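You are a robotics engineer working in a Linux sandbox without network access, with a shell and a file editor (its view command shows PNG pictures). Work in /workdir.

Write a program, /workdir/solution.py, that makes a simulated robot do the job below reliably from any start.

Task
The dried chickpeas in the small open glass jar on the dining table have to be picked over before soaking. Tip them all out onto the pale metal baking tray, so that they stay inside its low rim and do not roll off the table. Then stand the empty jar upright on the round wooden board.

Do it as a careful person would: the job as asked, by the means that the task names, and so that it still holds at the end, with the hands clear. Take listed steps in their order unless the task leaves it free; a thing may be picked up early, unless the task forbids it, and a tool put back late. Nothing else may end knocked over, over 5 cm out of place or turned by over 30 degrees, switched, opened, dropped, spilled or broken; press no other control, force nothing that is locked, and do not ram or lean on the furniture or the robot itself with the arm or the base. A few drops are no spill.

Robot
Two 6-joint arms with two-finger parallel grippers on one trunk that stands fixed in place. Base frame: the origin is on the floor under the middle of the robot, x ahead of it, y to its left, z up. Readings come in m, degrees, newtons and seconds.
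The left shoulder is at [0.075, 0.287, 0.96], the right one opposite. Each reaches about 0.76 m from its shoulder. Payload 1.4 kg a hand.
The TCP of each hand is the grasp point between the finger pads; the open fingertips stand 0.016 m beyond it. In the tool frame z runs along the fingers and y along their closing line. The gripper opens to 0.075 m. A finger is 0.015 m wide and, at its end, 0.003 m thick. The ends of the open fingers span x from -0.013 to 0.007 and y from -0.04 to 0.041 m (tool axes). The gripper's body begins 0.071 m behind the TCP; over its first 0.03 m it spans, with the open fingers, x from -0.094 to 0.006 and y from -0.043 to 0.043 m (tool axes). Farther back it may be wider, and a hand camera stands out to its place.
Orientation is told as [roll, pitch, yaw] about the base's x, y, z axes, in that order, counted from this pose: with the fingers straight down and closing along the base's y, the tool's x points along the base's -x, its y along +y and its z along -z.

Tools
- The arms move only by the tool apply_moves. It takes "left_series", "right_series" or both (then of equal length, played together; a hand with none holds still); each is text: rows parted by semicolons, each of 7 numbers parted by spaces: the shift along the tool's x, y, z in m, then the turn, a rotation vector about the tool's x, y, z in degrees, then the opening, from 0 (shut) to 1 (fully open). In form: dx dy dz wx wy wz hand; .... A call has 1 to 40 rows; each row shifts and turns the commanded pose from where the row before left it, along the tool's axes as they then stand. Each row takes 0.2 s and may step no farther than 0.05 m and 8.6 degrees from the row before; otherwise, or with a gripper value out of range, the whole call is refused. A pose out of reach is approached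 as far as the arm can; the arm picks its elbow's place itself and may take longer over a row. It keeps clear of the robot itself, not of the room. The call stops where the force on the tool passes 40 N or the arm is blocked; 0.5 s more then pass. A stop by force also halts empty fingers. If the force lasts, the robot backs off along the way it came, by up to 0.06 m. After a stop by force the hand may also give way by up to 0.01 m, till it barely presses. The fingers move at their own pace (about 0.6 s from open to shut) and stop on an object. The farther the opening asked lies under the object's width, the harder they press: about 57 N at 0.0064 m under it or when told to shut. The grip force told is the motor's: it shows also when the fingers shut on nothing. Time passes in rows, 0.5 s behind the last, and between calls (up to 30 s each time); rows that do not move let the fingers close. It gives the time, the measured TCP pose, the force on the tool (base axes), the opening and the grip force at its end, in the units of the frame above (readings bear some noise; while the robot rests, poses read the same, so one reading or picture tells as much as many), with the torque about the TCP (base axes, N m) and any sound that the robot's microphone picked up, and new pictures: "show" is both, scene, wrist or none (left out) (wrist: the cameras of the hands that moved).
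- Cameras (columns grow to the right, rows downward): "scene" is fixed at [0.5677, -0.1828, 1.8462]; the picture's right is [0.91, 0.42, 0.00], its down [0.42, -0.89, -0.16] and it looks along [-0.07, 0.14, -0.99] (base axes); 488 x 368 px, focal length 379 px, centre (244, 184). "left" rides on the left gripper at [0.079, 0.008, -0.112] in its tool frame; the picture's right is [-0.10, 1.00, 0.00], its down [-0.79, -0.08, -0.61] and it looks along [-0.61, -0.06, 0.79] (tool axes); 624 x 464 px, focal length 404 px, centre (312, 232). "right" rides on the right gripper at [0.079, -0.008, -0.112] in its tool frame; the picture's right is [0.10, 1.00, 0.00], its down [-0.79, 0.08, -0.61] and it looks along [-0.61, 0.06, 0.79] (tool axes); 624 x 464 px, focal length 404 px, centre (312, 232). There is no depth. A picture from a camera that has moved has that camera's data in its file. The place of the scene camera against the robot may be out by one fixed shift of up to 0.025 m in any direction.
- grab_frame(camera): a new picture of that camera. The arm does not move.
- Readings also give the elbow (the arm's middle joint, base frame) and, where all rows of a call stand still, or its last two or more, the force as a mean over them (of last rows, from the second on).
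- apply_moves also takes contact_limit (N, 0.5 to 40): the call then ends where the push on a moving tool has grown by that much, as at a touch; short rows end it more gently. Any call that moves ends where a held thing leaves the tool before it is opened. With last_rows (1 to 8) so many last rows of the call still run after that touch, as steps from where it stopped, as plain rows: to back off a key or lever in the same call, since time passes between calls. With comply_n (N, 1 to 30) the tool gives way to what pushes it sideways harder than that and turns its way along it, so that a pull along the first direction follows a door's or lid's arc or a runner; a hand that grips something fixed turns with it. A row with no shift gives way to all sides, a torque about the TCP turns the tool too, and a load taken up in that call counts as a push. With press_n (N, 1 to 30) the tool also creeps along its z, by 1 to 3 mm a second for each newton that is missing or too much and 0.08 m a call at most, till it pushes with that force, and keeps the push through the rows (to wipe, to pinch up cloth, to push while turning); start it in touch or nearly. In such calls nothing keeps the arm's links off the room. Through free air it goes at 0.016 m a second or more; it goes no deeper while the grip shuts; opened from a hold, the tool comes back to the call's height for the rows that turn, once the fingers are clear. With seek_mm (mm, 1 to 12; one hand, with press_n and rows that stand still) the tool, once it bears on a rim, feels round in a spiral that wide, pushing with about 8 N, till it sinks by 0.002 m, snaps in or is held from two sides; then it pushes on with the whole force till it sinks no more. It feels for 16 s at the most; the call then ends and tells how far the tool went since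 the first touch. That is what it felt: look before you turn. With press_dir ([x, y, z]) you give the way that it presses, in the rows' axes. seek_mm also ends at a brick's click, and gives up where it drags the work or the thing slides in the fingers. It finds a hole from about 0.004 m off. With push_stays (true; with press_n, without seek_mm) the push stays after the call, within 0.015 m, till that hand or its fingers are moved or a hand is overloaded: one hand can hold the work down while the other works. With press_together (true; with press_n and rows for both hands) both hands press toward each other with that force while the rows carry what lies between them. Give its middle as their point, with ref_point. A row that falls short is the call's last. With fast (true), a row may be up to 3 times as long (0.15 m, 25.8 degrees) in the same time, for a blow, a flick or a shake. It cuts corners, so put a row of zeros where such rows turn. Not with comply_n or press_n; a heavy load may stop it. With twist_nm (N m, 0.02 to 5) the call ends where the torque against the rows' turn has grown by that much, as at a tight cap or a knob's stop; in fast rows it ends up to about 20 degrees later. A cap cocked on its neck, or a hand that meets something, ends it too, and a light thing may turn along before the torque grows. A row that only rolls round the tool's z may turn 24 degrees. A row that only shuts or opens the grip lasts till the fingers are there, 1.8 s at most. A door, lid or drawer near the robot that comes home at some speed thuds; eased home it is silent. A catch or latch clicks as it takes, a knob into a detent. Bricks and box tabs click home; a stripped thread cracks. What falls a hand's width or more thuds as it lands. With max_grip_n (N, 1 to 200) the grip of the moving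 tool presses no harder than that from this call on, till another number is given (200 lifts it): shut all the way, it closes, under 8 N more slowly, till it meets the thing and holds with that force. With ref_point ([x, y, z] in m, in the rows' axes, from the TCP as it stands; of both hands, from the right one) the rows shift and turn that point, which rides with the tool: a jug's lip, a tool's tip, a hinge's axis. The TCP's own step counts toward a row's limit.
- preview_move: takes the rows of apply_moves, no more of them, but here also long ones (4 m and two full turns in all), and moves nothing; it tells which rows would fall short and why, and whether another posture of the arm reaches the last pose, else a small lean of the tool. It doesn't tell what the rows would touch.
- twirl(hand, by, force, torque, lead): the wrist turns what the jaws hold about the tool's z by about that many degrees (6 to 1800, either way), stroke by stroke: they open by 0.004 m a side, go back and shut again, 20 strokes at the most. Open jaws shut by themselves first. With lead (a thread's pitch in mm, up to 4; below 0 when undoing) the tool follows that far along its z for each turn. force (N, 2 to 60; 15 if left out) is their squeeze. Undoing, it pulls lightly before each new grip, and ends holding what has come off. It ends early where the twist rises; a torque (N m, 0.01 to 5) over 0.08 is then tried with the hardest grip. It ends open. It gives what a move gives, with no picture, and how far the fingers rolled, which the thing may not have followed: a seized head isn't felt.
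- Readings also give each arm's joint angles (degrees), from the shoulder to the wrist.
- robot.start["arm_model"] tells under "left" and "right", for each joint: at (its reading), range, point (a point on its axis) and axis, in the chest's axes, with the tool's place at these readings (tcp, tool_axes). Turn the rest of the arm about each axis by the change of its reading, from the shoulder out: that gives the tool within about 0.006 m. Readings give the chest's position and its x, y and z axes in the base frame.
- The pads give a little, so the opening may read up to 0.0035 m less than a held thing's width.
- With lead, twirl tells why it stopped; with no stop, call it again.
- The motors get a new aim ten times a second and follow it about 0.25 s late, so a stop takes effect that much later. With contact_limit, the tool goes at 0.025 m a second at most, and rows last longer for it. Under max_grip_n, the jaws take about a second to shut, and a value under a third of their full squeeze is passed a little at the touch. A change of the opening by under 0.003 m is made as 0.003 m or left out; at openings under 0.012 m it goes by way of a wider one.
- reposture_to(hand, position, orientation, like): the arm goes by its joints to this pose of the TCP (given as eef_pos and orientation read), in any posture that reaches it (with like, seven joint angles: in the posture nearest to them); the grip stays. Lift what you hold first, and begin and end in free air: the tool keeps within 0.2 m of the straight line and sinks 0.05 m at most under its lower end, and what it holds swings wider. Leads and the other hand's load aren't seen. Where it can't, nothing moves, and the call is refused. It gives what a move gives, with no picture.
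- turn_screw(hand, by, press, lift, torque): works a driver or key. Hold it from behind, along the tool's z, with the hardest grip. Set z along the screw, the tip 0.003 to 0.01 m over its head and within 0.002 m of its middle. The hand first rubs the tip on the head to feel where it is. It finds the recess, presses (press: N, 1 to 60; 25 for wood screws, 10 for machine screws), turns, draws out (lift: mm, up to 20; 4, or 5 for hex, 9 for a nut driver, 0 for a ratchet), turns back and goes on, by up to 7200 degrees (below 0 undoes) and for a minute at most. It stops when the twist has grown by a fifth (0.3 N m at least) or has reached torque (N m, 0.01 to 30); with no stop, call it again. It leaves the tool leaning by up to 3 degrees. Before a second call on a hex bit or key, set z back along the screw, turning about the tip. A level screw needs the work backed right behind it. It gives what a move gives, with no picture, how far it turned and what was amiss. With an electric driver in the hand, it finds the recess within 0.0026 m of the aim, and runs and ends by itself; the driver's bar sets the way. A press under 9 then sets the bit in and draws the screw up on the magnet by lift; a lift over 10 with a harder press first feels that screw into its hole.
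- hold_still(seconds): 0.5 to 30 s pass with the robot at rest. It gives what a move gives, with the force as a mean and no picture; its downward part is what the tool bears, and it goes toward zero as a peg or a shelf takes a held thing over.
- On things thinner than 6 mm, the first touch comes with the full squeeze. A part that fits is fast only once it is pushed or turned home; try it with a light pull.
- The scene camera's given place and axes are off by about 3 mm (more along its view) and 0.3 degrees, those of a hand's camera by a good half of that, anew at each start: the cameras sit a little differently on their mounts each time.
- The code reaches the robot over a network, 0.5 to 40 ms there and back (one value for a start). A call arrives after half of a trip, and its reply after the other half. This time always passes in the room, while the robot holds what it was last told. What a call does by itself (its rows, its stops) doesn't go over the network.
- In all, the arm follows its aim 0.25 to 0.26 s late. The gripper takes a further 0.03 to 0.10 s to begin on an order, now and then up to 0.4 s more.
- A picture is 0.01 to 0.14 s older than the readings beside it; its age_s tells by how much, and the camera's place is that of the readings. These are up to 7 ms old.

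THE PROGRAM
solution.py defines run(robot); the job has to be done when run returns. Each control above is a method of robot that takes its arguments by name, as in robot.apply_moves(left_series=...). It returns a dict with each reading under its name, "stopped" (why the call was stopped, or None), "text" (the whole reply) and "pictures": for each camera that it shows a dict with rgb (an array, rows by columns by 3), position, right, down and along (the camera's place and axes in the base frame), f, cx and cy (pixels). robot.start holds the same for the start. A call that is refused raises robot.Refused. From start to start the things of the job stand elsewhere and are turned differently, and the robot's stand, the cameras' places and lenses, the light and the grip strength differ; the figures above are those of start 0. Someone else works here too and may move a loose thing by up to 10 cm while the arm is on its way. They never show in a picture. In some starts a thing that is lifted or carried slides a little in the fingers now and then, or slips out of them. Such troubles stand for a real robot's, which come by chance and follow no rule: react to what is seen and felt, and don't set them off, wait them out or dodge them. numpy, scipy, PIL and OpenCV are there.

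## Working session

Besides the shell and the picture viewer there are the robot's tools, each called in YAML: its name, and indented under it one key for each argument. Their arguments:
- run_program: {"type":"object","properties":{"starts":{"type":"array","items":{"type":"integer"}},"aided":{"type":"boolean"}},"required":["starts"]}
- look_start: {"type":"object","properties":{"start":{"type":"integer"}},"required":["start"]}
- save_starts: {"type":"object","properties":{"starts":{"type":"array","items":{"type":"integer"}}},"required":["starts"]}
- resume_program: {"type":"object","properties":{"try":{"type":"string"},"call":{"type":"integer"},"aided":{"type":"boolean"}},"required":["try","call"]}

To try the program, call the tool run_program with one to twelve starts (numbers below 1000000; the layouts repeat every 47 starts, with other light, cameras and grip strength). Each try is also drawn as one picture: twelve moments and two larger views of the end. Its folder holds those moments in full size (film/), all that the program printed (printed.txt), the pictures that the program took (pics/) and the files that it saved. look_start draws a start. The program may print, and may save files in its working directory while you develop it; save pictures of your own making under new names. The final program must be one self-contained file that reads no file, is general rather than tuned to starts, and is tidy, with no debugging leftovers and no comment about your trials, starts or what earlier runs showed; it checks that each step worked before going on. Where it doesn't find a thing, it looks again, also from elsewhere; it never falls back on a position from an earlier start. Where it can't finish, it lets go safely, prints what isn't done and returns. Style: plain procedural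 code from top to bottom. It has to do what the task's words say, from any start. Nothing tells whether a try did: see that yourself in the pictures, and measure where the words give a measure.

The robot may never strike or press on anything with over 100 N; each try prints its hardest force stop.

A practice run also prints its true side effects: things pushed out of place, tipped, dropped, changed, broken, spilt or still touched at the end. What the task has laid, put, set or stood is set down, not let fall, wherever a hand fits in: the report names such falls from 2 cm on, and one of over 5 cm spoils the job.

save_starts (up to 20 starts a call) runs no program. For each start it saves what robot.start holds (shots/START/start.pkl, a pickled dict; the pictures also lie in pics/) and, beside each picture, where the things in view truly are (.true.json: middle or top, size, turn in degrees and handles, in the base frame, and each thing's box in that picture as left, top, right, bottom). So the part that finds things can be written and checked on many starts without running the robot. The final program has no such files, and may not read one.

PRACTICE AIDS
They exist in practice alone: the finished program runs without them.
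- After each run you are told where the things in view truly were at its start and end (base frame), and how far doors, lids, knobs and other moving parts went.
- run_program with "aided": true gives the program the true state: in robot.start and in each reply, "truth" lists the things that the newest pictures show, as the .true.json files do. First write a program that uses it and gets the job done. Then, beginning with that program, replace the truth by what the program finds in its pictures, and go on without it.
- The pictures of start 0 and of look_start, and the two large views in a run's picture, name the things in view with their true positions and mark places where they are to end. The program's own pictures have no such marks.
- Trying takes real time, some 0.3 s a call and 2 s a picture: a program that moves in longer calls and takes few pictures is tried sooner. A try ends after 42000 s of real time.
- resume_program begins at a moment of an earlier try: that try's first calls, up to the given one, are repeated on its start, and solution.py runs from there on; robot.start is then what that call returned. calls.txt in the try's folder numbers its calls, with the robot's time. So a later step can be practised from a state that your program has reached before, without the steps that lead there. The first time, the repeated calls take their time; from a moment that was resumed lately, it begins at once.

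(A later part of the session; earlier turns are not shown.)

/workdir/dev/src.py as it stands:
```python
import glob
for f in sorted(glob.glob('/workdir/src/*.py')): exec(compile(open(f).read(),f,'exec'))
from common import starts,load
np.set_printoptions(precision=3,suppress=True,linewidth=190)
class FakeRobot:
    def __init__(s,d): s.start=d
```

```bash
cd /workdir && cut -c1-220 runs/022_start4/trace.txt | head -170; cd dev; python3 ends.py /workdir/pics/e022.png ../runs/022_*
```

```text
[1]  t 4.8 right x21 at [ 0.1617 -0.4726  1.1093] w 0.0750 gf 0 F [2.1, 0.2, 2.9]
[2]  t 7.5 left x11 at [0.2568 0.3344 1.1108] w 0.0750 gf 0 F [1.1, -1.6, 2.4]
[3] grab_frame scene TRUE jar [0.371, -0.035, 0.8]
    tray [ 0.6627 -0.1509] yaw 45 score 0.95
    board [0.4341 0.1936] yaw 0 score 1.00
    pea guesses [array([ 0.364, -0.034])]
    mouth guesses [array([ 0.364, -0.036])]
    guess [ 0.364 -0.034]
 == PICK right 152.0 [ 0.364 -0.034]
[4]  t 12.3 right x20 at [ 0.36   -0.0301  0.9313] w 0.0750 gf 0 F [-5.7, 0.0, 1.4]
[5] grab_frame right TRUE jar [0.371, -0.035, 0.8]
   ring [ 0.3713 -0.0374  0.8474] axis [ 0.05 -0.03  1.  ] sup 0.88
    sight [ 0.3744 -0.0392  0.8481] off [ 14.4  -9.1 -83.2]
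[6]  t 14.5 right x6 at [ 0.373  -0.0356  0.8773] w 0.0750 gf 0 F [-3.6, 0.6, 3.3]
[7] grab_frame right TRUE jar [0.371, -0.035, 0.8]
   ring [ 0.3761 -0.0389  0.8486] axis [ 0.08 -0.04  1.  ] sup 1.00
    sight [ 0.3777 -0.0398  0.8489] off [  4.7  -4.2 -28.4]
[8]  t 15.4 right x1 at [ 0.3764 -0.0368  0.8752] w 0.0750 gf 0 F [-6.9, 0.4, 1.3]
[9] grab_frame right TRUE jar [0.371, -0.035, 0.8]
   ring [ 0.3763 -0.0388  0.8489] axis [ 0.06 -0.02  1.  ] sup 0.88
    sight [ 0.3778 -0.0396  0.849 ] off [  1.4  -2.8 -26.2]
[10]  t 16.9 right x4 at [ 0.3778 -0.0371  0.845 ] w 0.0750 gf 0 F [-7.0, 1.4, 2.1]
[11] grab_frame right TRUE jar [0.371, -0.035, 0.8]
   ring [ 0.3781 -0.0388  0.8495] axis [0.05 0.01 1.  ] sup 0.75
[12]  t 19.2 right x4 at [ 0.3778 -0.0363  0.8476] w 0.0574 gf 2 F [-0.1, 0.0, 0.5] STOPPED stopped in row 4 (right hand): the held thing left the tool; the commanded pose is now the measured one
Taking the job up again: the right arm was stopped: stopped in row 4 (right hand): the held thing left the tool; the commanded pose is now the measured one
[13]  t 21.1 right x7 at [ 0.3766 -0.0366  0.9518] w 0.0570 gf 0 F [3.0, -0.2, -3.2]
[14]  t 25.1 right x17 at [ 0.1618 -0.4745  1.1108] w 0.0570 gf 0 F [2.4, -0.3, 2.1]
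[15] grab_frame scene TRUE jar [0.372, -0.034, 0.8]
    tray [ 0.6626 -0.151 ] yaw 45 score 0.95
    board [0.4342 0.1936] yaw 0 score 1.00
 == PICK right 152.0 [ 0.3778 -0.0396]
[16]  t 29.8 right x20 at [ 0.3738 -0.0388  0.9327] w 0.0570 gf 0 F [1.8, -0.1, 0.5]
[17] grab_frame right TRUE jar [0.372, -0.034, 0.8]
   ring [ 0.3735 -0.0356  0.8491] axis [ 0.08 -0.01  1.  ] sup 0.89
    sight [ 0.3788 -0.0365  0.8493] off [  5.    2.3 -83.4]
[18]  t 32.0 right x6 at [ 0.3778 -0.0344  0.8755] w 0.0570 gf 0 F [-0.8, -1.7, 1.0]
[19] grab_frame right TRUE jar [0.372, -0.034, 0.8]
   ring [ 0.3762 -0.0355  0.8492] axis [ 0.07 -0.03  1.  ] sup 0.93
    sight [ 0.378  -0.036   0.8492] off [  0.2  -1.6 -26.3]
[20]  t 33.7 right x5 at [ 0.3778 -0.0332  0.8493] w 0.0570 gf 0 F [1.0, -1.6, 2.1]
[21] grab_frame right TRUE jar [0.372, -0.033, 0.8]
   ring [ 0.3784 -0.0353  0.8495] axis [0.07 0.01 1.  ] sup 0.74
[22]  t 34.6 right x1 at [ 0.3772 -0.0326  0.8477] w 0.0572 gf 0 F [-0.3, -1.2, 2.6]
[23] grab_frame right TRUE jar [0.372, -0.033, 0.8]
   ring [ 0.3785 -0.0346  0.8488] axis [0.06 0.   1.  ] sup 0.79
[24]  t 35.5 right x1 at [ 0.3772 -0.0318  0.8471] w 0.0572 gf 1 F [-3.3, -2.5, 3.5]
[25] grab_frame right TRUE jar [0.373, -0.032, 0.8]
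   ring [ 0.3787 -0.0342  0.8486] axis [0.06 0.01 1.  ] sup 0.78
[26]  t 36.3 right x1 at [ 0.3775 -0.0308  0.847 ] w 0.0572 gf 1 F [-4.1, -2.6, 4.4]
[27] grab_frame right TRUE jar [0.373, -0.032, 0.8]
   ring [ 0.379  -0.0333  0.8487] axis [0.06 0.01 1.  ] sup 0.81
[28]  t 39.2 right x4 at [ 0.3783 -0.0288  0.8482] w 0.0581 gf 0 F [1.1, -0.6, 0.9] STOPPED stopped in row 4 (right hand): the held thing left the tool; the commanded pose is now the measured one
Taking the job up again: the right arm was stopped: stopped in row 4 (right hand): the held thing left the tool; the commanded pose is now the measured one
[29]  t 40.1 right x8 at [ 0.3782 -0.0294  0.8507] w 0.0581 gf 0 F [-0.6, -0.8, 0.1] STOPPED stopped in row 1 (right hand): the held thing left the tool; the commanded pose is now the measured one
Taking the job up again: the right arm was stopped: stopped in row 1 (right hand): the held thing left the tool; the commanded pose is now the measured one
[30]  t 42.0 right x7 at [ 0.3769 -0.0308  0.952 ] w 0.0581 gf 0 F [0.3, -0.4, -2.0]
[31]  t 46.4 right x19 at [ 0.1644 -0.4741  1.1111] w 0.0581 gf 0 F [2.1, 1.6, 0.1]
[32] grab_frame scene TRUE jar [0.374, -0.029, 0.8]
    tray [ 0.6627 -0.1508] yaw 45 score 0.95
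    board [0.4341 0.1937] yaw 0 score 1.00
 == PICK right 152.0 [ 0.378 -0.036]
[33]  t 51.1 right x20 at [ 0.3759 -0.0342  0.9294] w 0.0581 gf 0 F [-4.9, -1.1, 2.6]
[34] grab_frame right TRUE jar [0.374, -0.029, 0.8]
   ring [ 0.3755 -0.0313  0.8491] axis [ 0.1  -0.01  1.  ] sup 0.88
    sight [ 0.3815 -0.0321  0.8493] off [  5.6   2.1 -80.1]
[35]  t 53.3 right x6 at [ 0.3785 -0.0297  0.8774] w 0.0581 gf 0 F [0.1, -2.5, 1.3]
[36] grab_frame right TRUE jar [0.374, -0.029, 0.8]
   ring [ 0.3782 -0.0312  0.8487] axis [ 0.07 -0.03  1.  ] sup 0.94
    sight [ 0.3803 -0.0317  0.8488] off [  1.8  -2.  -28.6]
[37]  t 55.0 right x5 at [ 0.3793 -0.027   0.8491] w 0.0583 gf 1 F [-4.3, -0.2, 3.0]
[38] grab_frame right TRUE jar [0.374, -0.029, 0.8]
   ring [ 0.3802 -0.0313  0.8489] axis [ 0.08 -0.    1.  ] sup 0.76
[39]  t 55.9 right x1 at [ 0.3792 -0.0269  0.8486] w 0.0583 gf 0 F [-2.2, -1.0, 4.0]
[40] grab_frame right TRUE jar [0.374, -0.029, 0.8]
   ring [ 0.3804 -0.0312  0.8491] axis [0.08 0.   1.  ] sup 0.78
[41]  t 56.8 right x1 at [ 0.3791 -0.0281  0.8471] w 0.0581 gf 0 F [-2.0, -0.6, 4.4]
[42] grab_frame right TRUE jar [0.374, -0.029, 0.8]
   ring [ 0.3813 -0.0319  0.8489] axis [0.07 0.   1.  ] sup 0.81
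[43]  t 58.8 right x4 at [ 0.3806 -0.0271  0.8447] w 0.0599 gf 9 F [-2.1, -0.3, 1.9]
[44]  t 59.6 right x1 at [ 0.3809 -0.0267  0.8447] w 0.0597 gf 8 F [-2.5, -0.5, 4.9]
[45]  t 61.2 right x3 at [ 0.3831 -0.0258  0.8512] w 0.0532 gf 58 F [-4.6, -0.8, 6.0]
[46]  t 62.7 right x5 at [ 0.3808 -0.0282  0.8691] w 0.0532 gf 58 F [0.5, 0.1, -3.8]
[47]  t 63.5 right x1 at [ 0.3855 -0.0258  0.8958] w 0.0536 gf 0 F [5.5, -1.2, -1.5]
[48] grab_frame right TRUE jar [0.39, -0.036, 0.806]
   ring None
   HELD mouth [ 2.4  0.  -5.3] depth 4.6 pitch 152 tilt 4 true-read [  5.  -8. -49.]
   spot [ 0.656 -0.15 ] 25.0 152.5 True
   swings [-4.6608  4.6608] margin 0.130
[49]  t 65.1 right x10 at [ 0.3921 -0.0253  0.9   ] w 0.0000 gf 43 F [-0.2, -0.4, 0.4] STOPPED stopped in row 1 (right hand): the held thing left the tool; the commanded pose is now the measured one
Taking the job up again: the right arm was stopped: stopped in row 1 (right hand): the held thing left the tool; the commanded pose is now the measured one
[50]  t 66.2 right x3 at [ 0.3916 -0.0257  0.9295] w 0.0000 gf 43 F [0.6, 0.3, -2.3]
[51]  t 67.4 right x1 at [ 0.3917 -0.0257  0.9316] w 0.0750 gf 0 F [-1.5, 0.5, -0.9]
[52]  t 68.3 right x2 at [ 0.3913 -0.0253  0.9519] w 0.0750 gf 0 F [5.1, -0.3, -1.8]
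[53]  t 72.2 right x17 at [ 0.1672 -0.474   1.1138] w 0.0750 gf 0 F [2.4, 0.2, 2.1]
[54] grab_frame scene TRUE jar [0.383, -0.027, 0.8]
    tray [ 0.6626 -0.1508] yaw 45 score 0.95
    board [0.4341 0.1936] yaw 0 score 1.00
    pea guesses [array([ 0.376, -0.03 ])]
    mouth guesses [array([ 0.3761, -0.0273])]
    guess [ 0.376 -0.03 ]
 == PICK right 152.0 [ 0.376 -0.03 ]
[55]  t 77.1 right x20 at [ 0.3739 -0.0295  0.9328] w 0.0750 gf 0 F [-6.3, -0.9, 0.7]
[56] grab_frame right TRUE jar [0.383, -0.027, 0.8]
   ring [ 0.3833 -0.0294  0.848 ] axis [ 0.07 -0.01  1.  ] sup 0.88
    sight [ 0.3881 -0.0302  0.8487] off [ 14.2  -0.7 -84.1]
[57]  t 79.3 right x6 at [ 0.3852 -0.0259  0.8757] w 0.0750 gf 0 F [-6.6, -0.6, 2.5]
[58] grab_frame right TRUE jar [0.383, -0.027, 0.8]
   ring [ 0.388  -0.0308  0.8487] axis [ 0.09 -0.04  1.  ] sup 0.97
    sight [ 0.3899 -0.0314  0.8491] off [  4.7  -5.5 -26.6]
[59]  t 80.3 right x1 at [ 0.3883 -0.0279  0.8756] w 0.0750 gf 0 F [-2.5, 0.7, 0.8]
[60] grab_frame right TRUE jar [0.383, -0.027, 0.8]
   ring [ 0.3883 -0.0308  0.8489] axis [ 0.08 -0.04  1.  ] sup 0.96
    sight [ 0.3902 -0.0315  0.8491] off [  1.9  -3.6 -26.5]
[61]  t 82.0 right x5 at [ 0.3888 -0.0283  0.8451] w 0.0750 gf 0 F [-2.8, -0.1, 1.5]
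[62] grab_frame right TRUE jar [0.383, -0.027, 0.8]
   ring [ 0.3902 -0.0307  0.8494] axis [0.06 0.01 1.  ] sup 0.79
[63]  t 84.0 right x4 at [ 0.39   -0.0273  0.8465] w 0.0585 gf 3 F [-7.8, 0.9, 3.6]
[64]  t 84.9 right x1 at [ 0.39   -0.0271  0.847 ] w 0.0583 gf 3 F [0.0, 0.0, 0.8] STOPPED stopped in row 1 (right hand): the held thing left the tool; the commanded pose is now the measured one
Taking the job up again: the right arm was stopped: stopped in row 1 (right hand): the held thing left the tool; the commanded pose is now the measured one
[65]  t 86.8 right x7 at [ 0.3891 -0.0272  0.9498] w 0.0580 gf 0 F [-3.8, -0.7, -1.4]
[66]  t 90.9 right x18 at [ 0.1613 -0.4742  1.1108] w 0.0580 gf 0 F [2.1, -0.8, 4.6]
[67] grab_frame scene TRUE jar [0.384, -0.026, 0.8]
    tray [ 0.6627 -0.1509] yaw 45 score 0.95
    board [0.4341 0.1936] yaw 0 score 1.00
 == PICK right 152.0 [ 0.3902 -0.0315]
[68]  t 95.7 right x20 at [ 0.3889 -0.0307  0.9329] w 0.0580 gf 0 F [-1.0, -0.6, 1.4]
[69] grab_frame right TRUE jar [0.384, -0.026, 0.8]
   ring [ 0.3852 -0.0273  0.8491] axis [ 0.09 -0.02  1.  ] sup 0.88
    sight [ 0.3912 -0.0284  0.849 ] off [  2.3   2.3 -83.9]
[70]  t 97.8 right x6 at [ 0.3878 -0.0251  0.8768] w 0.0580 gf 0 F [-4.9, -1.0, 1.4]
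[71] grab_frame right TRUE jar [0.384, -0.026, 0.8]
   ring [ 0.3884 -0.0279  0.8488] axis [ 0.08 -0.03  1.  ] sup 0.96
    sight [ 0.3905 -0.0285  0.849 ] off [  2.7  -3.4 -27.8]
[72]  t 99.5 right x4 at [ 0.3896 -0.0248  0.8474] w 0.0580 gf 1 F [-0.5, -0.9, 1.2]
[73] grab_frame right TRUE jar [0.384, -0.025, 0.8]
   ring [ 0.3914 -0.0282  0.8493] axis [ 0.07 -0.    1.  ] sup 0.79
[74]  t 101.4 right x4 at [ 0.39   -0.0243  0.8476] w 0.0576 gf 6 F [-3.1, -0.4, 2.4]
[75]  t 102.1 right x1 at [ 0.3904 -0.0248  0.847 ] w 0.0574 gf 6 F [-5.8, -1.1, 5.8]
[76]  t 103.6 right x3 at [ 0.3923 -0.0234  0.8511] w 0.0536 gf 58 F [1.3, -0.7, 3.8]
[77]  t 105.2 right x5 at [ 0.3901 -0.0254  0.8739] w 0.0536 gf 58 F [3.1, -0.1, -5.8]
[78]  t 105.9 right x1 at [ 0.3936 -0.0237  0.8878] w 0.0536 gf 58 F [1.8, 0.1, -4.1]
[79] grab_frame right TRUE jar [0.389, -0.026, 0.836]
   ring [ 0.3956 -0.0256  0.8868] axis [0.07 0.07 1.  ] sup 0.74
   HELD mouth [-2.   1.1 -1.9] depth -1.0 pitch 156 tilt 4 true-read [-5.  2. -6.]
   spot [ 0.656 -0.15 ] 25.0 152.5 True
   swings [-4.6608  4.6608] margin 0.130
[80]  t 108.9 right x9 at [ 0.6134 -0.1524  0.8978] w 0.0530 gf 55 F [1.5, -0.1, -1.3]
[81] grab_frame scene TRUE jar [0.623, -0.164, 0.853]
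    tray [ 0.6622 -0.1513] yaw 45 score 0.85
[82] grab_frame right TRUE jar [0.623, -0.164, 0.853]
   ring [ 0.6138 -0.1561  0.898 ] axis [-0.26  0.29  0.92] sup 0.72
   HELD mouth [-2.5  0.5 -2.7] depth -1.0 pitch 154 tilt 23 true-read [-3.  5. -4.]
[83]  t 110.5 right x4 at [ 0.6133 -0.1507  0.8715] w 0.0530 gf 54 F [3.0, 0.0, -2.8]
[84]  t 111.9 right x4 at [ 0.6164 -0.1451  0.8688] w 0.0530 gf 55 F [8.5, -0.2, -2.7]
[85]  t 113.3 right x4 at [ 0.636  -0.1479  0.8697] w 0.0530 gf 54 F [-4.5, -1.3, -1.3]
[86]  t 114.6 right x4 at [ 0.6536 -0.1546  0.8405] w 0.0530 gf 55 F [-0.5, -0.9, -0.7]
[87]  t 116.6 right x7 at [ 0.6726 -0.2055  0.8263] w 0.0530 gf 55 F [-5.5, -0.8, -0.4]
[88]  t 118.5 right x7 at [ 0.6604 -0.1143  0.8192] w 0.0530 gf 54 F [4.2, 0.4, -0.9]
[89]  t 120.4 right x7 at [ 0.691  -0.2166  0.8126] w 0.0530 gf 54 F [3.0, 0.9, -1.8]
[90]  t 122.4 right x7 at [ 0.6698 -0.1198  0.8108] w 0.0530 gf 54 F [-5.4, -3.1, -1.3]
[91]  t 124.3 right x7 at [ 0.6861 -0.2176  0.8069] w 0.0528 gf 54 F [7.6, 2.1, -4.0]
[92]  t 126.2 right x7 at [ 0.6637 -0.1202  0.8249] w 0.0528 gf 54 F [1.3, 1.0, -3.3]
[93]  t 128.2 right x7 at [ 0.6844 -0.2172  0.8551] w 0.0528 gf 54 F [5.7, 2.0, -2.8]
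[94]  t 130.1 right x7 at [ 0.6623 -0.1203  0.8841] w 0.0528 gf 54 F [0.2, 0.4, -0.4]
[95]  t 132.0 right x7 at [ 0.6747 -0.2164  0.8915] w 0.0528 gf 53 F [3.4, 3.2, -0.5]
[96]  t 133.4 right x4 at [ 0.6747 -0.2167  0.8908] w 0.0528 gf 55 F [0.6, 1.0, -0.2]
[97] grab_frame right TRUE jar [0.679, -0.234, 0.931]
   ring [ 0.6742 -0.2148  0.8949] axis [-0.28  0.59 -0.75] sup 0.83
   HELD mouth [-3.9  0.7 -2.1] depth -1.8 pitch 143 tilt 139 true-read [-8.  8.  2.]
```

View /workdir/pics/e022.png

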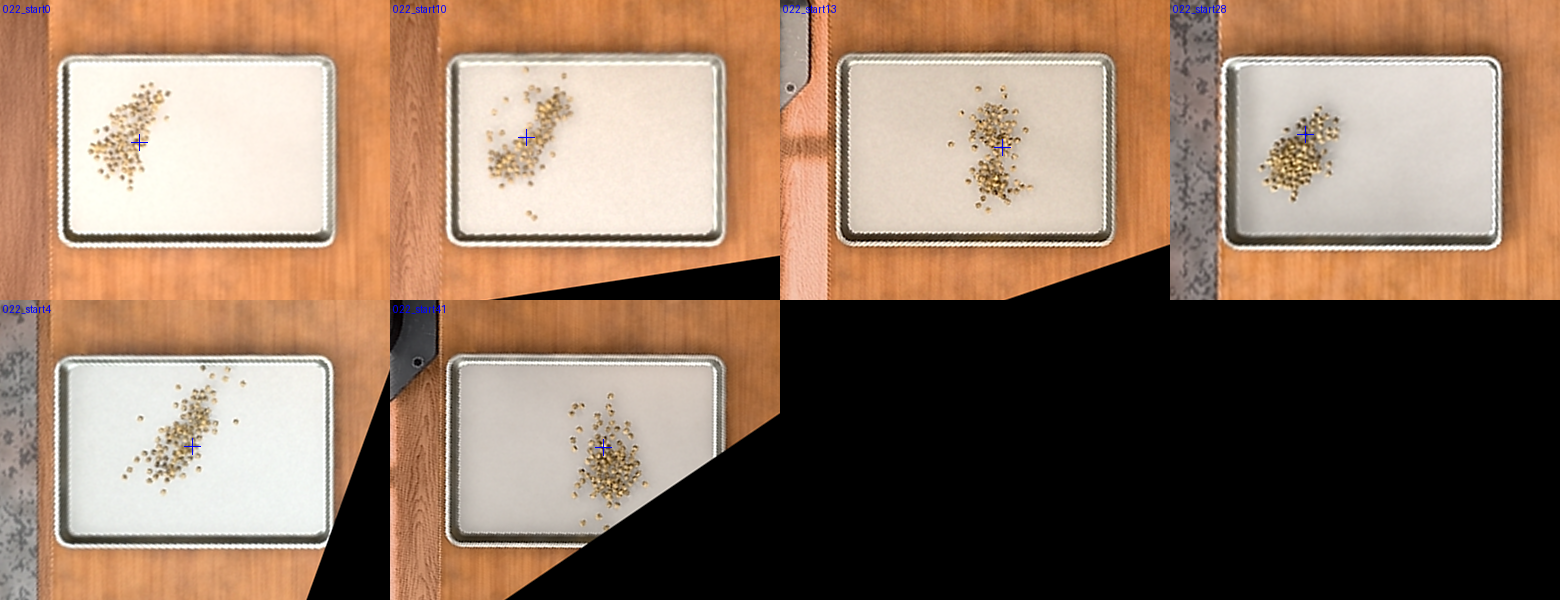

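```bash
cd /workdir && for r in runs/022_*; do echo == $r; grep -E "HELD|PICK|SET|STOPPED|Taking|PEAS|swings" $r/trace.txt | cut -c1-150; done
```

```text
== runs/022_start0
 == PICK right 152.0 [ 0.516 -0.066]
   HELD mouth [ 2.1  0.6 -5.5] depth 4.1 pitch 156 tilt 9 true-read [ -8.  -5. -10.]
   swings [-4.5965  4.5965] margin 0.117
   HELD mouth [ 2.3  0.8 -4.3] depth 3.9 pitch 156 tilt 24 true-read [-5. -4. -2.]
   HELD mouth [ 0.6  1.3 -3.9] depth 2.5 pitch 150 tilt 146 true-read [-22.  -8.  11.]
    PEAS False
   HELD mouth [ 1.   0.9 -4.9] depth 3.2 pitch 151 tilt 25 true-read [-5. -6. -1.]
 == SET [ 0.528 -0.022  0.755]
   HELD mouth [ 1.2  0.3 -5.5] depth 3.6 pitch 152 tilt 6 true-read [ -8.  -9. -12.]
 == PICK left 60.0 [ 0.5343 -0.024 ]
   HELD mouth [-0.8  0.8  1.6] depth -1.0 pitch 61 tilt 1 true-read [-7.  4. -1.]
 == SET [0.5041 0.21   0.771 ]
   HELD mouth [ 2.4  1.1 -3.5] depth 1.7 pitch 59 tilt 3 true-read [-0. -3. -2.]
== runs/022_start10
 == PICK right 152.0 [ 0.48  -0.058]
   HELD mouth [ 3.9 -0.3 -6.7] depth 6.4 pitch 154 tilt 5 true-read [ 8. -6. -7.]
   swings [-4.3323  4.3323] margin 0.113
   HELD mouth [ 5.6 -0.  -6.9] depth 7.9 pitch 156 tilt 26 true-read [  5.  -2. -12.]
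   HELD mouth [ 1.  -1.  -5.2] depth 4.3 pitch 136 tilt 135 true-read [11.  7. -9.]
    PEAS False
   HELD mouth [-0.5  0.2 -2.7] depth 1.3 pitch 139 tilt 21 true-read [  6.  -8. -12.]
 == SET [ 0.512 -0.038  0.755]
   HELD mouth [-4.7 -0.3  0.3] depth -3.9 pitch 141 tilt 7 true-read [ 11. -11. -10.]
 == PICK left 50.0 [ 0.5346 -0.0449]
Taking the job up again: the jar is not where it was expected
 == PICK right 50.0 [0.5981 0.0033]
   HELD mouth [ 0.2  0.  -3.8] depth 2.8 pitch 50 tilt 3 true-read [  0.  -7. -12.]
 == SET [0.4206 0.1895 0.771 ]
   HELD mouth [ 0.2  0.  -3.8] depth 2.8 pitch 50 tilt 2 true-read [  6. -12. -18.]
== runs/022_start13
 == PICK right 152.0 [0.384 0.126]
   HELD mouth [-1.1 -0.1 -0.9] depth -0.7 pitch 157 tilt 7 true-read [-6.  3. -0.]
   swings [-5.2704  5.2704] margin 0.131
   HELD mouth [-1.5 -0.2  1.3] depth -1.9 pitch 157 tilt 25 true-read [-4.  1.  6.]
   HELD mouth [-1.2 -0.1  0.7] depth -1.4 pitch 156 tilt 152 true-read [-11.   4.   4.]
    PEAS False
   HELD mouth [-1.6 -0.  -0.3] depth -1.3 pitch 156 tilt 28 true-read [-4.  3.  5.]
 == SET [ 0.448 -0.006  0.755]
   HELD mouth [-2.  -0.5 -0.6] depth -1.6 pitch 156 tilt 6 true-read [-4.  3.  1.]
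 == PICK left 60.0 [ 0.4511 -0.0032]
   HELD mouth [ 0.6 -1.1 -4.1] depth 3.2 pitch 60 tilt 4 true-read [ -3.  18. -11.]
 == SET [0.6217 0.2017 0.771 ]
   HELD mouth [ 2.2 -1.1 -5.5] depth 3.6 pitch 59 tilt 5 true-read [ -7.   6. -12.]
== runs/022_start28
 == PICK right 50.0 [ 0.584 -0.038]
   HELD mouth [ 0.2  0.  -3.8] depth 2.8 pitch 50 tilt 3 true-read [-7.  0.  3.]
 == SET [ 0.544 -0.054  0.755]
   HELD mouth [ 0.2  0.  -3.8] depth 2.8 pitch 50 tilt 3 true-read [-8.  2.  4.]
 == PICK right 152.0 [ 0.546  -0.0522]
   HELD mouth [-0.1 -1.  -4.5] depth 1.7 pitch 156 tilt 4 true-read [-6. -3. -7.]
   swings [-4.5592  4.5592] margin 0.112
   HELD mouth [ 0.9 -2.  -6.1] depth 3.1 pitch 159 tilt 27 true-read [-3. -1. -5.]
   HELD mouth [-0.2 -0.5 -2.8] depth 1.0 pitch 156 tilt 152 true-read [-13.  -2.   7.]
    PEAS False
   HELD mouth [ 0.8 -1.4 -5.2] depth 2.7 pitch 158 tilt 31 true-read [-3. -1. -5.]
 == SET [ 0.528 -0.038  0.755]
   HELD mouth [ 1.2 -1.1 -5.4] depth 3.1 pitch 159 tilt 5 true-read [-3. -6. -8.]
 == PICK left 50.0 [ 0.5325 -0.0424]
   HELD mouth [-10.6   0.    6.9] depth 2.5 pitch 45 tilt 3 true-read [-10.  16. -12.]
 == SET [0.519 0.189 0.771]
   HELD mouth [-5.5 -0.1  2.6] depth 1.6 pitch 50 tilt 4 true-read [-12.   6.  -9.]
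== runs/022_start4
 == PICK right 152.0 [ 0.364 -0.034]
[12]  t 19.2 right x4 at [ 0.3778 -0.0363  0.8476] w 0.0574 gf 2 F [-0.1, 0.0, 0.5] STOPPED stopped in row 4 (right hand): the held thing left the too
Taking the job up again: the right arm was stopped: stopped in row 4 (right hand): the held thing left the tool; the commanded pose is now the measure
 == PICK right 152.0 [ 0.3778 -0.0396]
[28]  t 39.2 right x4 at [ 0.3783 -0.0288  0.8482] w 0.0581 gf 0 F [1.1, -0.6, 0.9] STOPPED stopped in row 4 (right hand): the held thing left the too
Taking the job up again: the right arm was stopped: stopped in row 4 (right hand): the held thing left the tool; the commanded pose is now the measure
[29]  t 40.1 right x8 at [ 0.3782 -0.0294  0.8507] w 0.0581 gf 0 F [-0.6, -0.8, 0.1] STOPPED stopped in row 1 (right hand): the held thing left the to
Taking the job up again: the right arm was stopped: stopped in row 1 (right hand): the held thing left the tool; the commanded pose is now the measure
 == PICK right 152.0 [ 0.378 -0.036]
   HELD mouth [ 2.4  0.  -5.3] depth 4.6 pitch 152 tilt 4 true-read [  5.  -8. -49.]
   swings [-4.6608  4.6608] margin 0.130
[49]  t 65.1 right x10 at [ 0.3921 -0.0253  0.9   ] w 0.0000 gf 43 F [-0.2, -0.4, 0.4] STOPPED stopped in row 1 (right hand): the held thing left the 
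Taking the job up again: the right arm was stopped: stopped in row 1 (right hand): the held thing left the tool; the commanded pose is now the measure
 == PICK right 152.0 [ 0.376 -0.03 ]
[64]  t 84.9 right x1 at [ 0.39   -0.0271  0.847 ] w 0.0583 gf 3 F [0.0, 0.0, 0.8] STOPPED stopped in row 1 (right hand): the held thing left the tool
Taking the job up again: the right arm was stopped: stopped in row 1 (right hand): the held thing left the tool; the commanded pose is now the measure
 == PICK right 152.0 [ 0.3902 -0.0315]
   HELD mouth [-2.   1.1 -1.9] depth -1.0 pitch 156 tilt 4 true-read [-5.  2. -6.]
   swings [-4.6608  4.6608] margin 0.130
   HELD mouth [-2.5  0.5 -2.7] depth -1.0 pitch 154 tilt 23 true-read [-3.  5. -4.]
   HELD mouth [-3.9  0.7 -2.1] depth -1.8 pitch 143 tilt 139 true-read [-8.  8.  2.]
    PEAS False
   HELD mouth [-4.8  0.3 -2.9] depth -1.5 pitch 137 tilt 19 true-read [-2.  5. -2.]
 == SET [ 0.448 -0.054  0.755]
   HELD mouth [-4.8  0.3 -2.3] depth -1.6 pitch 133 tilt 7 true-read [-1. -1. -4.]
 == PICK left 70.0 [ 0.4507 -0.0552]
Taking the job up again: the jar stands elsewhere
 == PICK left 60.0 [ 0.4965 -0.0732]
[132]  t 185.5 left x4 at [ 0.4981 -0.0775  0.867 ] w 0.0000 gf 44 F [0.8, 0.4, 0.0] STOPPED stopped in row 4 (left hand): the held thing left the too
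Taking the job up again: the left arm was stopped: stopped in row 4 (left hand): the held thing left the tool; the commanded pose is now the measured 
 == PICK left 60.0 [ 0.4721 -0.0735]
   HELD mouth [ 3.7 -0.7 -9.8] depth 6.5 pitch 59 tilt 5 true-read [-2. -5.  0.]
 == SET [0.4341 0.1937 0.771 ]
   HELD mouth [ 3.7 -0.7 -9.8] depth 6.5 pitch 59 tilt 5 true-read [-2. -1.  1.]
== runs/022_start41
 == PICK right 152.0 [0.408 0.15 ]
[16]  t 23.4 right x4 at [0.417  0.1419 0.8431] w 0.0582 gf 0 F [-0.5, -2.3, 0.3] STOPPED stopped in row 4 (right hand): the held thing left the tool;
Taking the job up again: the right arm was stopped: stopped in row 4 (right hand): the held thing left the tool; the commanded pose is now the measure
 == PICK left 70.0 [0.4149 0.1432]
   HELD mouth [ 3.6 -1.9 -3.7] depth 2.2 pitch 69 tilt 3 true-read [-5. 11. -8.]
 == SET [ 0.496 -0.006  0.755]
   HELD mouth [ 4.1 -1.7 -4.4] depth 2.7 pitch 69 tilt 3 true-read [ -2.  16. -10.]
 == PICK right 152.0 [ 0.4952 -0.0053]
Taking the job up again: the fingers do not get down around the jar's neck
 == PICK right 152.0 [ 0.5051 -0.0003]
Taking the job up again: the fingers do not get down around the jar's neck
 == PICK right 152.0 [0.5042 0.0006]
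Taking the job up again: the fingers do not get down around the jar's neck
 == PICK right 60.0 [ 0.5063 -0.0021]
   HELD mouth [ 2.7 -0.7 -5.2] depth 3.0 pitch 58 tilt 6 true-read [3. 4. 3.]
 == SET [ 0.448 -0.006  0.755]
   HELD mouth [ 3.2 -0.2 -6.1] depth 3.5 pitch 58 tilt 6 true-read [4. 5. 3.]
 == PICK right 152.0 [ 0.4587 -0.0071]
   HELD mouth [ 2.8 -2.3 -3.6] depth 4.0 pitch 158 tilt 6 true-read [-7.  7. -5.]
   swings [-5.2706  5.2706] margin 0.132
   HELD mouth [ 1.7 -2.6 -2.8] depth 2.6 pitch 157 tilt 24 true-read [-6.  4.  1.]
   HELD mouth [ 0.8 -2.  -1.4] depth 1.3 pitch 155 tilt 149 true-read [-13.   6.   8.]
    PEAS False
   HELD mouth [ 0.6 -2.5 -2.2] depth 1.5 pitch 155 tilt 26 true-read [-5.  5.  3.]
 == SET [ 0.448 -0.006  0.755]
   HELD mouth [ 2.2 -2.6 -3.5] depth 3.4 pitch 157 tilt 9 true-read [-7.  7. -3.]
 == PICK left 60.0 [ 0.451  -0.0103]
Taking the job up again: the jar is not where it was expected
 == PICK left 50.0 [ 0.5167 -0.0553]
   HELD mouth [ 0.2  0.  -3.8] depth 2.8 pitch 50 tilt 4 true-read [ -5.  19. -14.]
 == SET [0.6529 0.1674 0.771 ]
   HELD mouth [ 0.2  0.  -3.8] depth 2.8 pitch 50 tilt 5 true-read [-12.   6. -11.]
```

```bash
cd /workdir && cut -c1-170 runs/022_start41/trace.txt | head -120
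```

```text
[1]  t 4.8 right x21 at [ 0.1593 -0.4727  1.1102] w 0.0750 gf 0 F [2.6, 0.0, 3.2]
[2]  t 7.1 left x9 at [0.2564 0.334  1.1115] w 0.0750 gf 0 F [2.5, -1.0, 4.9]
[3] grab_frame scene TRUE jar [0.404, 0.154, 0.8]
    tray [ 0.5737 -0.2412] yaw 0 score 0.72
    board [0.6529 0.1675] yaw 0 score 1.00
    pea guesses [array([0.408, 0.15 ])]
    mouth guesses [array([0.408, 0.144])]
    guess [0.408 0.15 ]
 == PICK right 152.0 [0.408 0.15 ]
[4]  t 14.7 right x34 at [0.4124 0.1482 0.9332] w 0.0750 gf 0 F [-1.8, -9.1, -0.4]
[5] grab_frame right TRUE jar [0.404, 0.154, 0.8]
   ring [0.4125 0.147  0.8445] axis [ 0.02 -0.04  1.  ] sup 0.94
    sight [0.4136 0.1446 0.8446] off [  1.2  -3.6 -88.6]
[6]  t 16.8 right x6 at [0.4155 0.1452 0.8732] w 0.0750 gf 0 F [-1.5, -2.9, 2.7]
[7] grab_frame right TRUE jar [0.404, 0.154, 0.8]
   ring [0.4147 0.1443 0.8454] axis [ 0.04 -0.05  1.  ] sup 0.86
    sight [0.4153 0.1432 0.8455] off [ -0.2  -2.  -27.7]
[8]  t 17.7 right x1 at [0.4183 0.1425 0.8692] w 0.0750 gf 0 F [1.5, 10.0, -1.7]
[9] grab_frame right TRUE jar [0.404, 0.154, 0.8]
   ring [0.4145 0.1442 0.8455] axis [ 0.02 -0.05  1.  ] sup 0.97
    sight [0.4149 0.1432 0.8454] off [ -3.4   0.7 -23.8]
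[10]  t 19.4 right x5 at [0.4191 0.144  0.8487] w 0.0750 gf 0 F [-1.4, 1.6, 3.0]
[11] grab_frame right TRUE jar [0.404, 0.154, 0.8]
   ring [0.414  0.1437 0.8451] axis [ 0.04 -0.05  1.  ] sup 0.89
[12]  t 20.2 right x1 at [0.4187 0.1435 0.8438] w 0.0750 gf 0 F [-0.1, 1.7, -0.2]
[13] grab_frame right TRUE jar [0.404, 0.154, 0.8]
   ring [0.4137 0.1437 0.8457] axis [ 0.04 -0.05  1.  ] sup 0.86
[14]  t 21.1 right x1 at [0.4178 0.1427 0.8415] w 0.0750 gf 0 F [-0.1, 1.3, 1.3]
[15] grab_frame right TRUE jar [0.404, 0.154, 0.8]
   ring [0.4138 0.1442 0.8458] axis [ 0.05 -0.05  1.  ] sup 0.86
[16]  t 23.4 right x4 at [0.417  0.1419 0.8431] w 0.0582 gf 0 F [-0.5, -2.3, 0.3] STOPPED stopped in row 4 (right hand): the held thing left the tool; the commanded pose 
Taking the job up again: the right arm was stopped: stopped in row 4 (right hand): the held thing left the tool; the commanded pose is now the measured one
[17]  t 25.3 right x7 at [0.418  0.1408 0.9377] w 0.0582 gf 0 F [1.7, 1.8, -2.4]
[18]  t 33.9 right x40 at [ 0.2862 -0.4994  1.0801] w 0.0582 gf 0 F [4.4, -0.4, 3.0]
[19]  t 36.8 right x12 at [ 0.1614 -0.474   1.1092] w 0.0582 gf 0 F [0.6, 0.3, -2.8]
[20] grab_frame scene TRUE jar [0.405, 0.154, 0.8]
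    tray [ 0.5735 -0.2412] yaw 0 score 0.72
    board [0.6529 0.1674] yaw 0 score 1.00
    carry 6.6 ('left', 70.0, array([ 0.496, -0.006,  0.755]))
 == PICK left 70.0 [0.4149 0.1432]
[21]  t 39.8 left x11 at [0.3829 0.1549 0.9297] w 0.0750 gf 0 F [-6.0, 2.9, -1.5]
[22] grab_frame left TRUE jar [0.405, 0.154, 0.8]
   ring [0.4098 0.1403 0.8534] axis [-0.04  0.03  1.  ] sup 0.96
    sight [0.4071 0.1423 0.8522] off [ 24.2 -12.6 -77.5]
[23]  t 41.7 left x5 at [0.4002 0.1442 0.8874] w 0.0750 gf 0 F [0.4, 0.5, 2.6]
[24] grab_frame left TRUE jar [0.405, 0.154, 0.8]
   ring [0.4071 0.1423 0.8522] axis [-0.05  0.04  1.  ] sup 0.89
    sight [0.4057 0.1434 0.8519] off [  5.5  -0.8 -35.5]
[25]  t 42.6 left x1 at [0.3965 0.1463 0.8814] w 0.0750 gf 0 F [0.3, -1.0, 1.3]
[26] grab_frame left TRUE jar [0.405, 0.154, 0.8]
   ring [0.4073 0.1425 0.8525] axis [-0.05  0.04  1.  ] sup 0.93
    sight [0.4061 0.1435 0.8519] off [  9.6  -2.8 -29.5]
[27]  t 44.3 left x5 at [0.4075 0.1414 0.8525] w 0.0750 gf 0 F [-0.4, 0.1, 1.7]
[28] grab_frame left TRUE jar [0.405, 0.154, 0.8]
   ring [0.4061 0.1454 0.8514] axis [-0.05  0.04  1.  ] sup 0.97
[29]  t 45.2 left x1 at [0.4073 0.1443 0.8505] w 0.0750 gf 0 F [-0.1, -0.9, 2.4]
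[30] grab_frame left TRUE jar [0.405, 0.154, 0.8]
   ring [0.4062 0.1456 0.8517] axis [-0.05  0.04  1.  ] sup 0.97
[31]  t 46.8 left x4 at [0.4073 0.1446 0.8504] w 0.0590 gf 0 F [-2.5, -0.1, 0.9]
[32]  t 47.6 left x1 at [0.4097 0.1443 0.8473] w 0.0590 gf 0 F [-0.3, 0.2, 3.0]
[33]  t 48.7 left x3 at [0.4134 0.1428 0.8495] w 0.0540 gf 56 F [4.8, -2.0, 4.7]
[34]  t 50.1 left x4 at [0.4054 0.1453 0.8712] w 0.0540 gf 56 F [-2.0, 1.0, -5.8]
[35]  t 50.9 left x1 at [0.4138 0.1436 0.8874] w 0.0540 gf 56 F [2.0, -1.6, -5.1]
[36] grab_frame left TRUE jar [0.405, 0.153, 0.837]
   ring [0.4087 0.1438 0.8895] axis [-0.03  0.03  1.  ] sup 0.82
   HELD mouth [ 3.6 -1.9 -3.7] depth 2.2 pitch 69 tilt 3 true-read [-5. 11. -8.]
[37]  t 54.5 left x15 at [ 0.5046 -0.0056  0.8914] w 0.0540 gf 55 F [-9.0, 6.5, -3.4]
 == SET [ 0.496 -0.006  0.755]
[38] grab_frame left TRUE jar [0.499, 0.01, 0.839]
   ring [ 0.4991 -0.0038  0.8938] axis [-0.04  0.04  1.  ] sup 0.83
   HELD mouth [ 4.1 -1.7 -4.4] depth 2.7 pitch 69 tilt 3 true-read [ -2.  16. -10.]
[39]  t 55.4 left x1 at [ 0.5046 -0.0058  0.8914] w 0.0540 gf 56 F [-6.8, 5.8, -3.3]
[40]  t 56.5 left x3 at [ 0.503  -0.0085  0.865 ] w 0.0540 gf 56 F [4.5, -2.6, 0.1]
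[41]  t 57.4 left x2 at [ 0.5021 -0.0086  0.8586] w 0.0540 gf 55 F [0.6, -0.2, 0.1]
[42]  t 58.4 left x2 at [ 0.5023 -0.0093  0.8534] w 0.0540 gf 56 F [5.4, -2.6, 0.5]
[43]  t 59.3 left x2 at [ 0.5026 -0.0096  0.8527] w 0.0540 gf 55 F [6.1, -3.4, 3.6]
[44]  t 60.2 left x2 at [ 0.5026 -0.0097  0.8522] w 0.0540 gf 55 F [7.0, -4.6, 6.2]
[45]  t 60.9 left x1 at [ 0.5023 -0.0095  0.8526] w 0.0540 gf 56 F [0.6, 1.5, 1.5]
[46]  t 62.4 left x5 at [ 0.5045 -0.0109  0.8508] w 0.0750 gf 0 F [-6.0, 4.5, -0.8]
[47]  t 64.2 left x6 at [0.4764 0.0097 0.9234] w 0.0750 gf 0 F [8.6, -5.0, 1.8]
[48] grab_frame left TRUE jar [0.496, 0.009, 0.8]
   ring [ 0.4978 -0.0088  0.8581] axis [-0.04  0.05  1.  ] sup 0.97
[49]  t 67.9 left x15 at [0.2576 0.3326 1.1071] w 0.0750 gf 0 F [1.4, -2.1, -3.1]
[50] grab_frame scene TRUE jar [0.496, 0.009, 0.8]
    tray [ 0.5737 -0.2412] yaw 0 score 0.72
    board [0.6529 0.1674] yaw 0 score 1.00
 == PICK right 152.0 [ 0.4952 -0.0053]
[51]  t 74.4 right x29 at [ 0.499  -0.0084  0.9318] w 0.0582 gf 0 F [-4.2, -10.1, -0.1]
[52] grab_frame right TRUE jar [0.496, 0.009, 0.8]
   ring [0.506  0.0003 0.8429] axis [0.02 0.02 1.  ] sup 0.88
    sight [0.5074 0.0016 0.8431] off [  8.4  10.  -88.7]
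[53]  t 76.8 right x7 at [0.5079 0.0001 0.8716] w 0.0582 gf 0 F [-3.7, -5.9, 2.6]
[54] grab_frame right TRUE jar [0.496, 0.009, 0.8]
   ring [ 0.5048 -0.0004  0.8436] axis [ 0.   -0.01  1.  ] sup 0.97
    sight [ 0.5051 -0.0003  0.8436] off [ -2.8  -0.4 -28. ]
[55]  t 78.3 right x4 at [0.5104 0.0015 0.8614] w 0.0584 gf 1 F [-1.7, 0.4, 4.4]
[56] grab_frame right TRUE jar [0.497, 0.008, 0.8]
   ring [ 0.5053 -0.0008  0.8432] axis [ 0.02 -0.04  1.  ] sup 0.78
[57]  t 79.2 right x1 at [0.5103 0.0009 0.8607] w 0.0584 gf 1 F [-4.1, -2.3, 8.0]
[58] grab_frame right TRUE jar [0.497, 0.008, 0.8]
   ring [ 0.5049 -0.0009  0.8424] axis [ 0.02 -0.04  1.  ] sup 0.81
[59]  t 80.1 right x1 at [0.5096 0.0001 0.8588] w 0.0584 gf 1 F [-0.2, 2.8, 8.2]
[60] grab_frame right TRUE jar [0.497, 0.008, 0.8]
   ring [ 0.5048 -0.0012  0.8415] axis [ 0.02 -0.04  1.  ] sup 0.83
[61]  t 81.0 right x1 at [ 0.5093 -0.001   0.8576] w 0.0584 gf 1 F [-1.6, 3.3, 10.6]
[62] grab_frame right TRUE jar [0.497, 0.008, 0.8]
   ring [ 0.506  -0.0012  0.8398] axis [ 0.03 -0.02  1.  ] sup 0.89
Taking the job up again: the fingers do not get down around the jar's neck
[63]  t 83.1 right x7 at [ 0.5071 -0.0065  0.8889] w 0.0582 gf 0 F [-0.6, 0.3, -2.2]
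[64]  t 91.6 right x40 at [ 0.2146 -0.4989  1.0895] w 0.0582 gf 0 F [2.9, -0.7, 2.6]
[65]  t 93.3 right x6 at [ 0.1622 -0.474   1.1112] w 0.0582 gf 0 F [3.4, -0.1, -2.7]
[66] grab_frame scene TRUE jar [0.497, 0.008, 0.8]
    tray [ 0.5737 -0.2412] yaw 0 score 0.72
    board [0.6529 0.1673] yaw 0 score 1.00
 == PICK right 152.0 [ 0.5051 -0.0003]
[67]  t 99.7 right x28 at [ 0.5084 -0.0044  0.9318] w 0.0582 gf 0 F [-3.3, -5.5, 0.9]
[68] grab_frame right TRUE jar [0.497, 0.008, 0.8]
   ring [ 0.5063 -0.      0.8427] axis [0.   0.02 1.  ] sup 0.90
    sight [0.5065 0.0013 0.8427] off [ -1.9   5.7 -89.1]
[69]  t 102.0 right x7 at [0.5106 0.0013 0.8739] w 0.0582 gf 0 F [-2.1, -4.2, 2.1]
```

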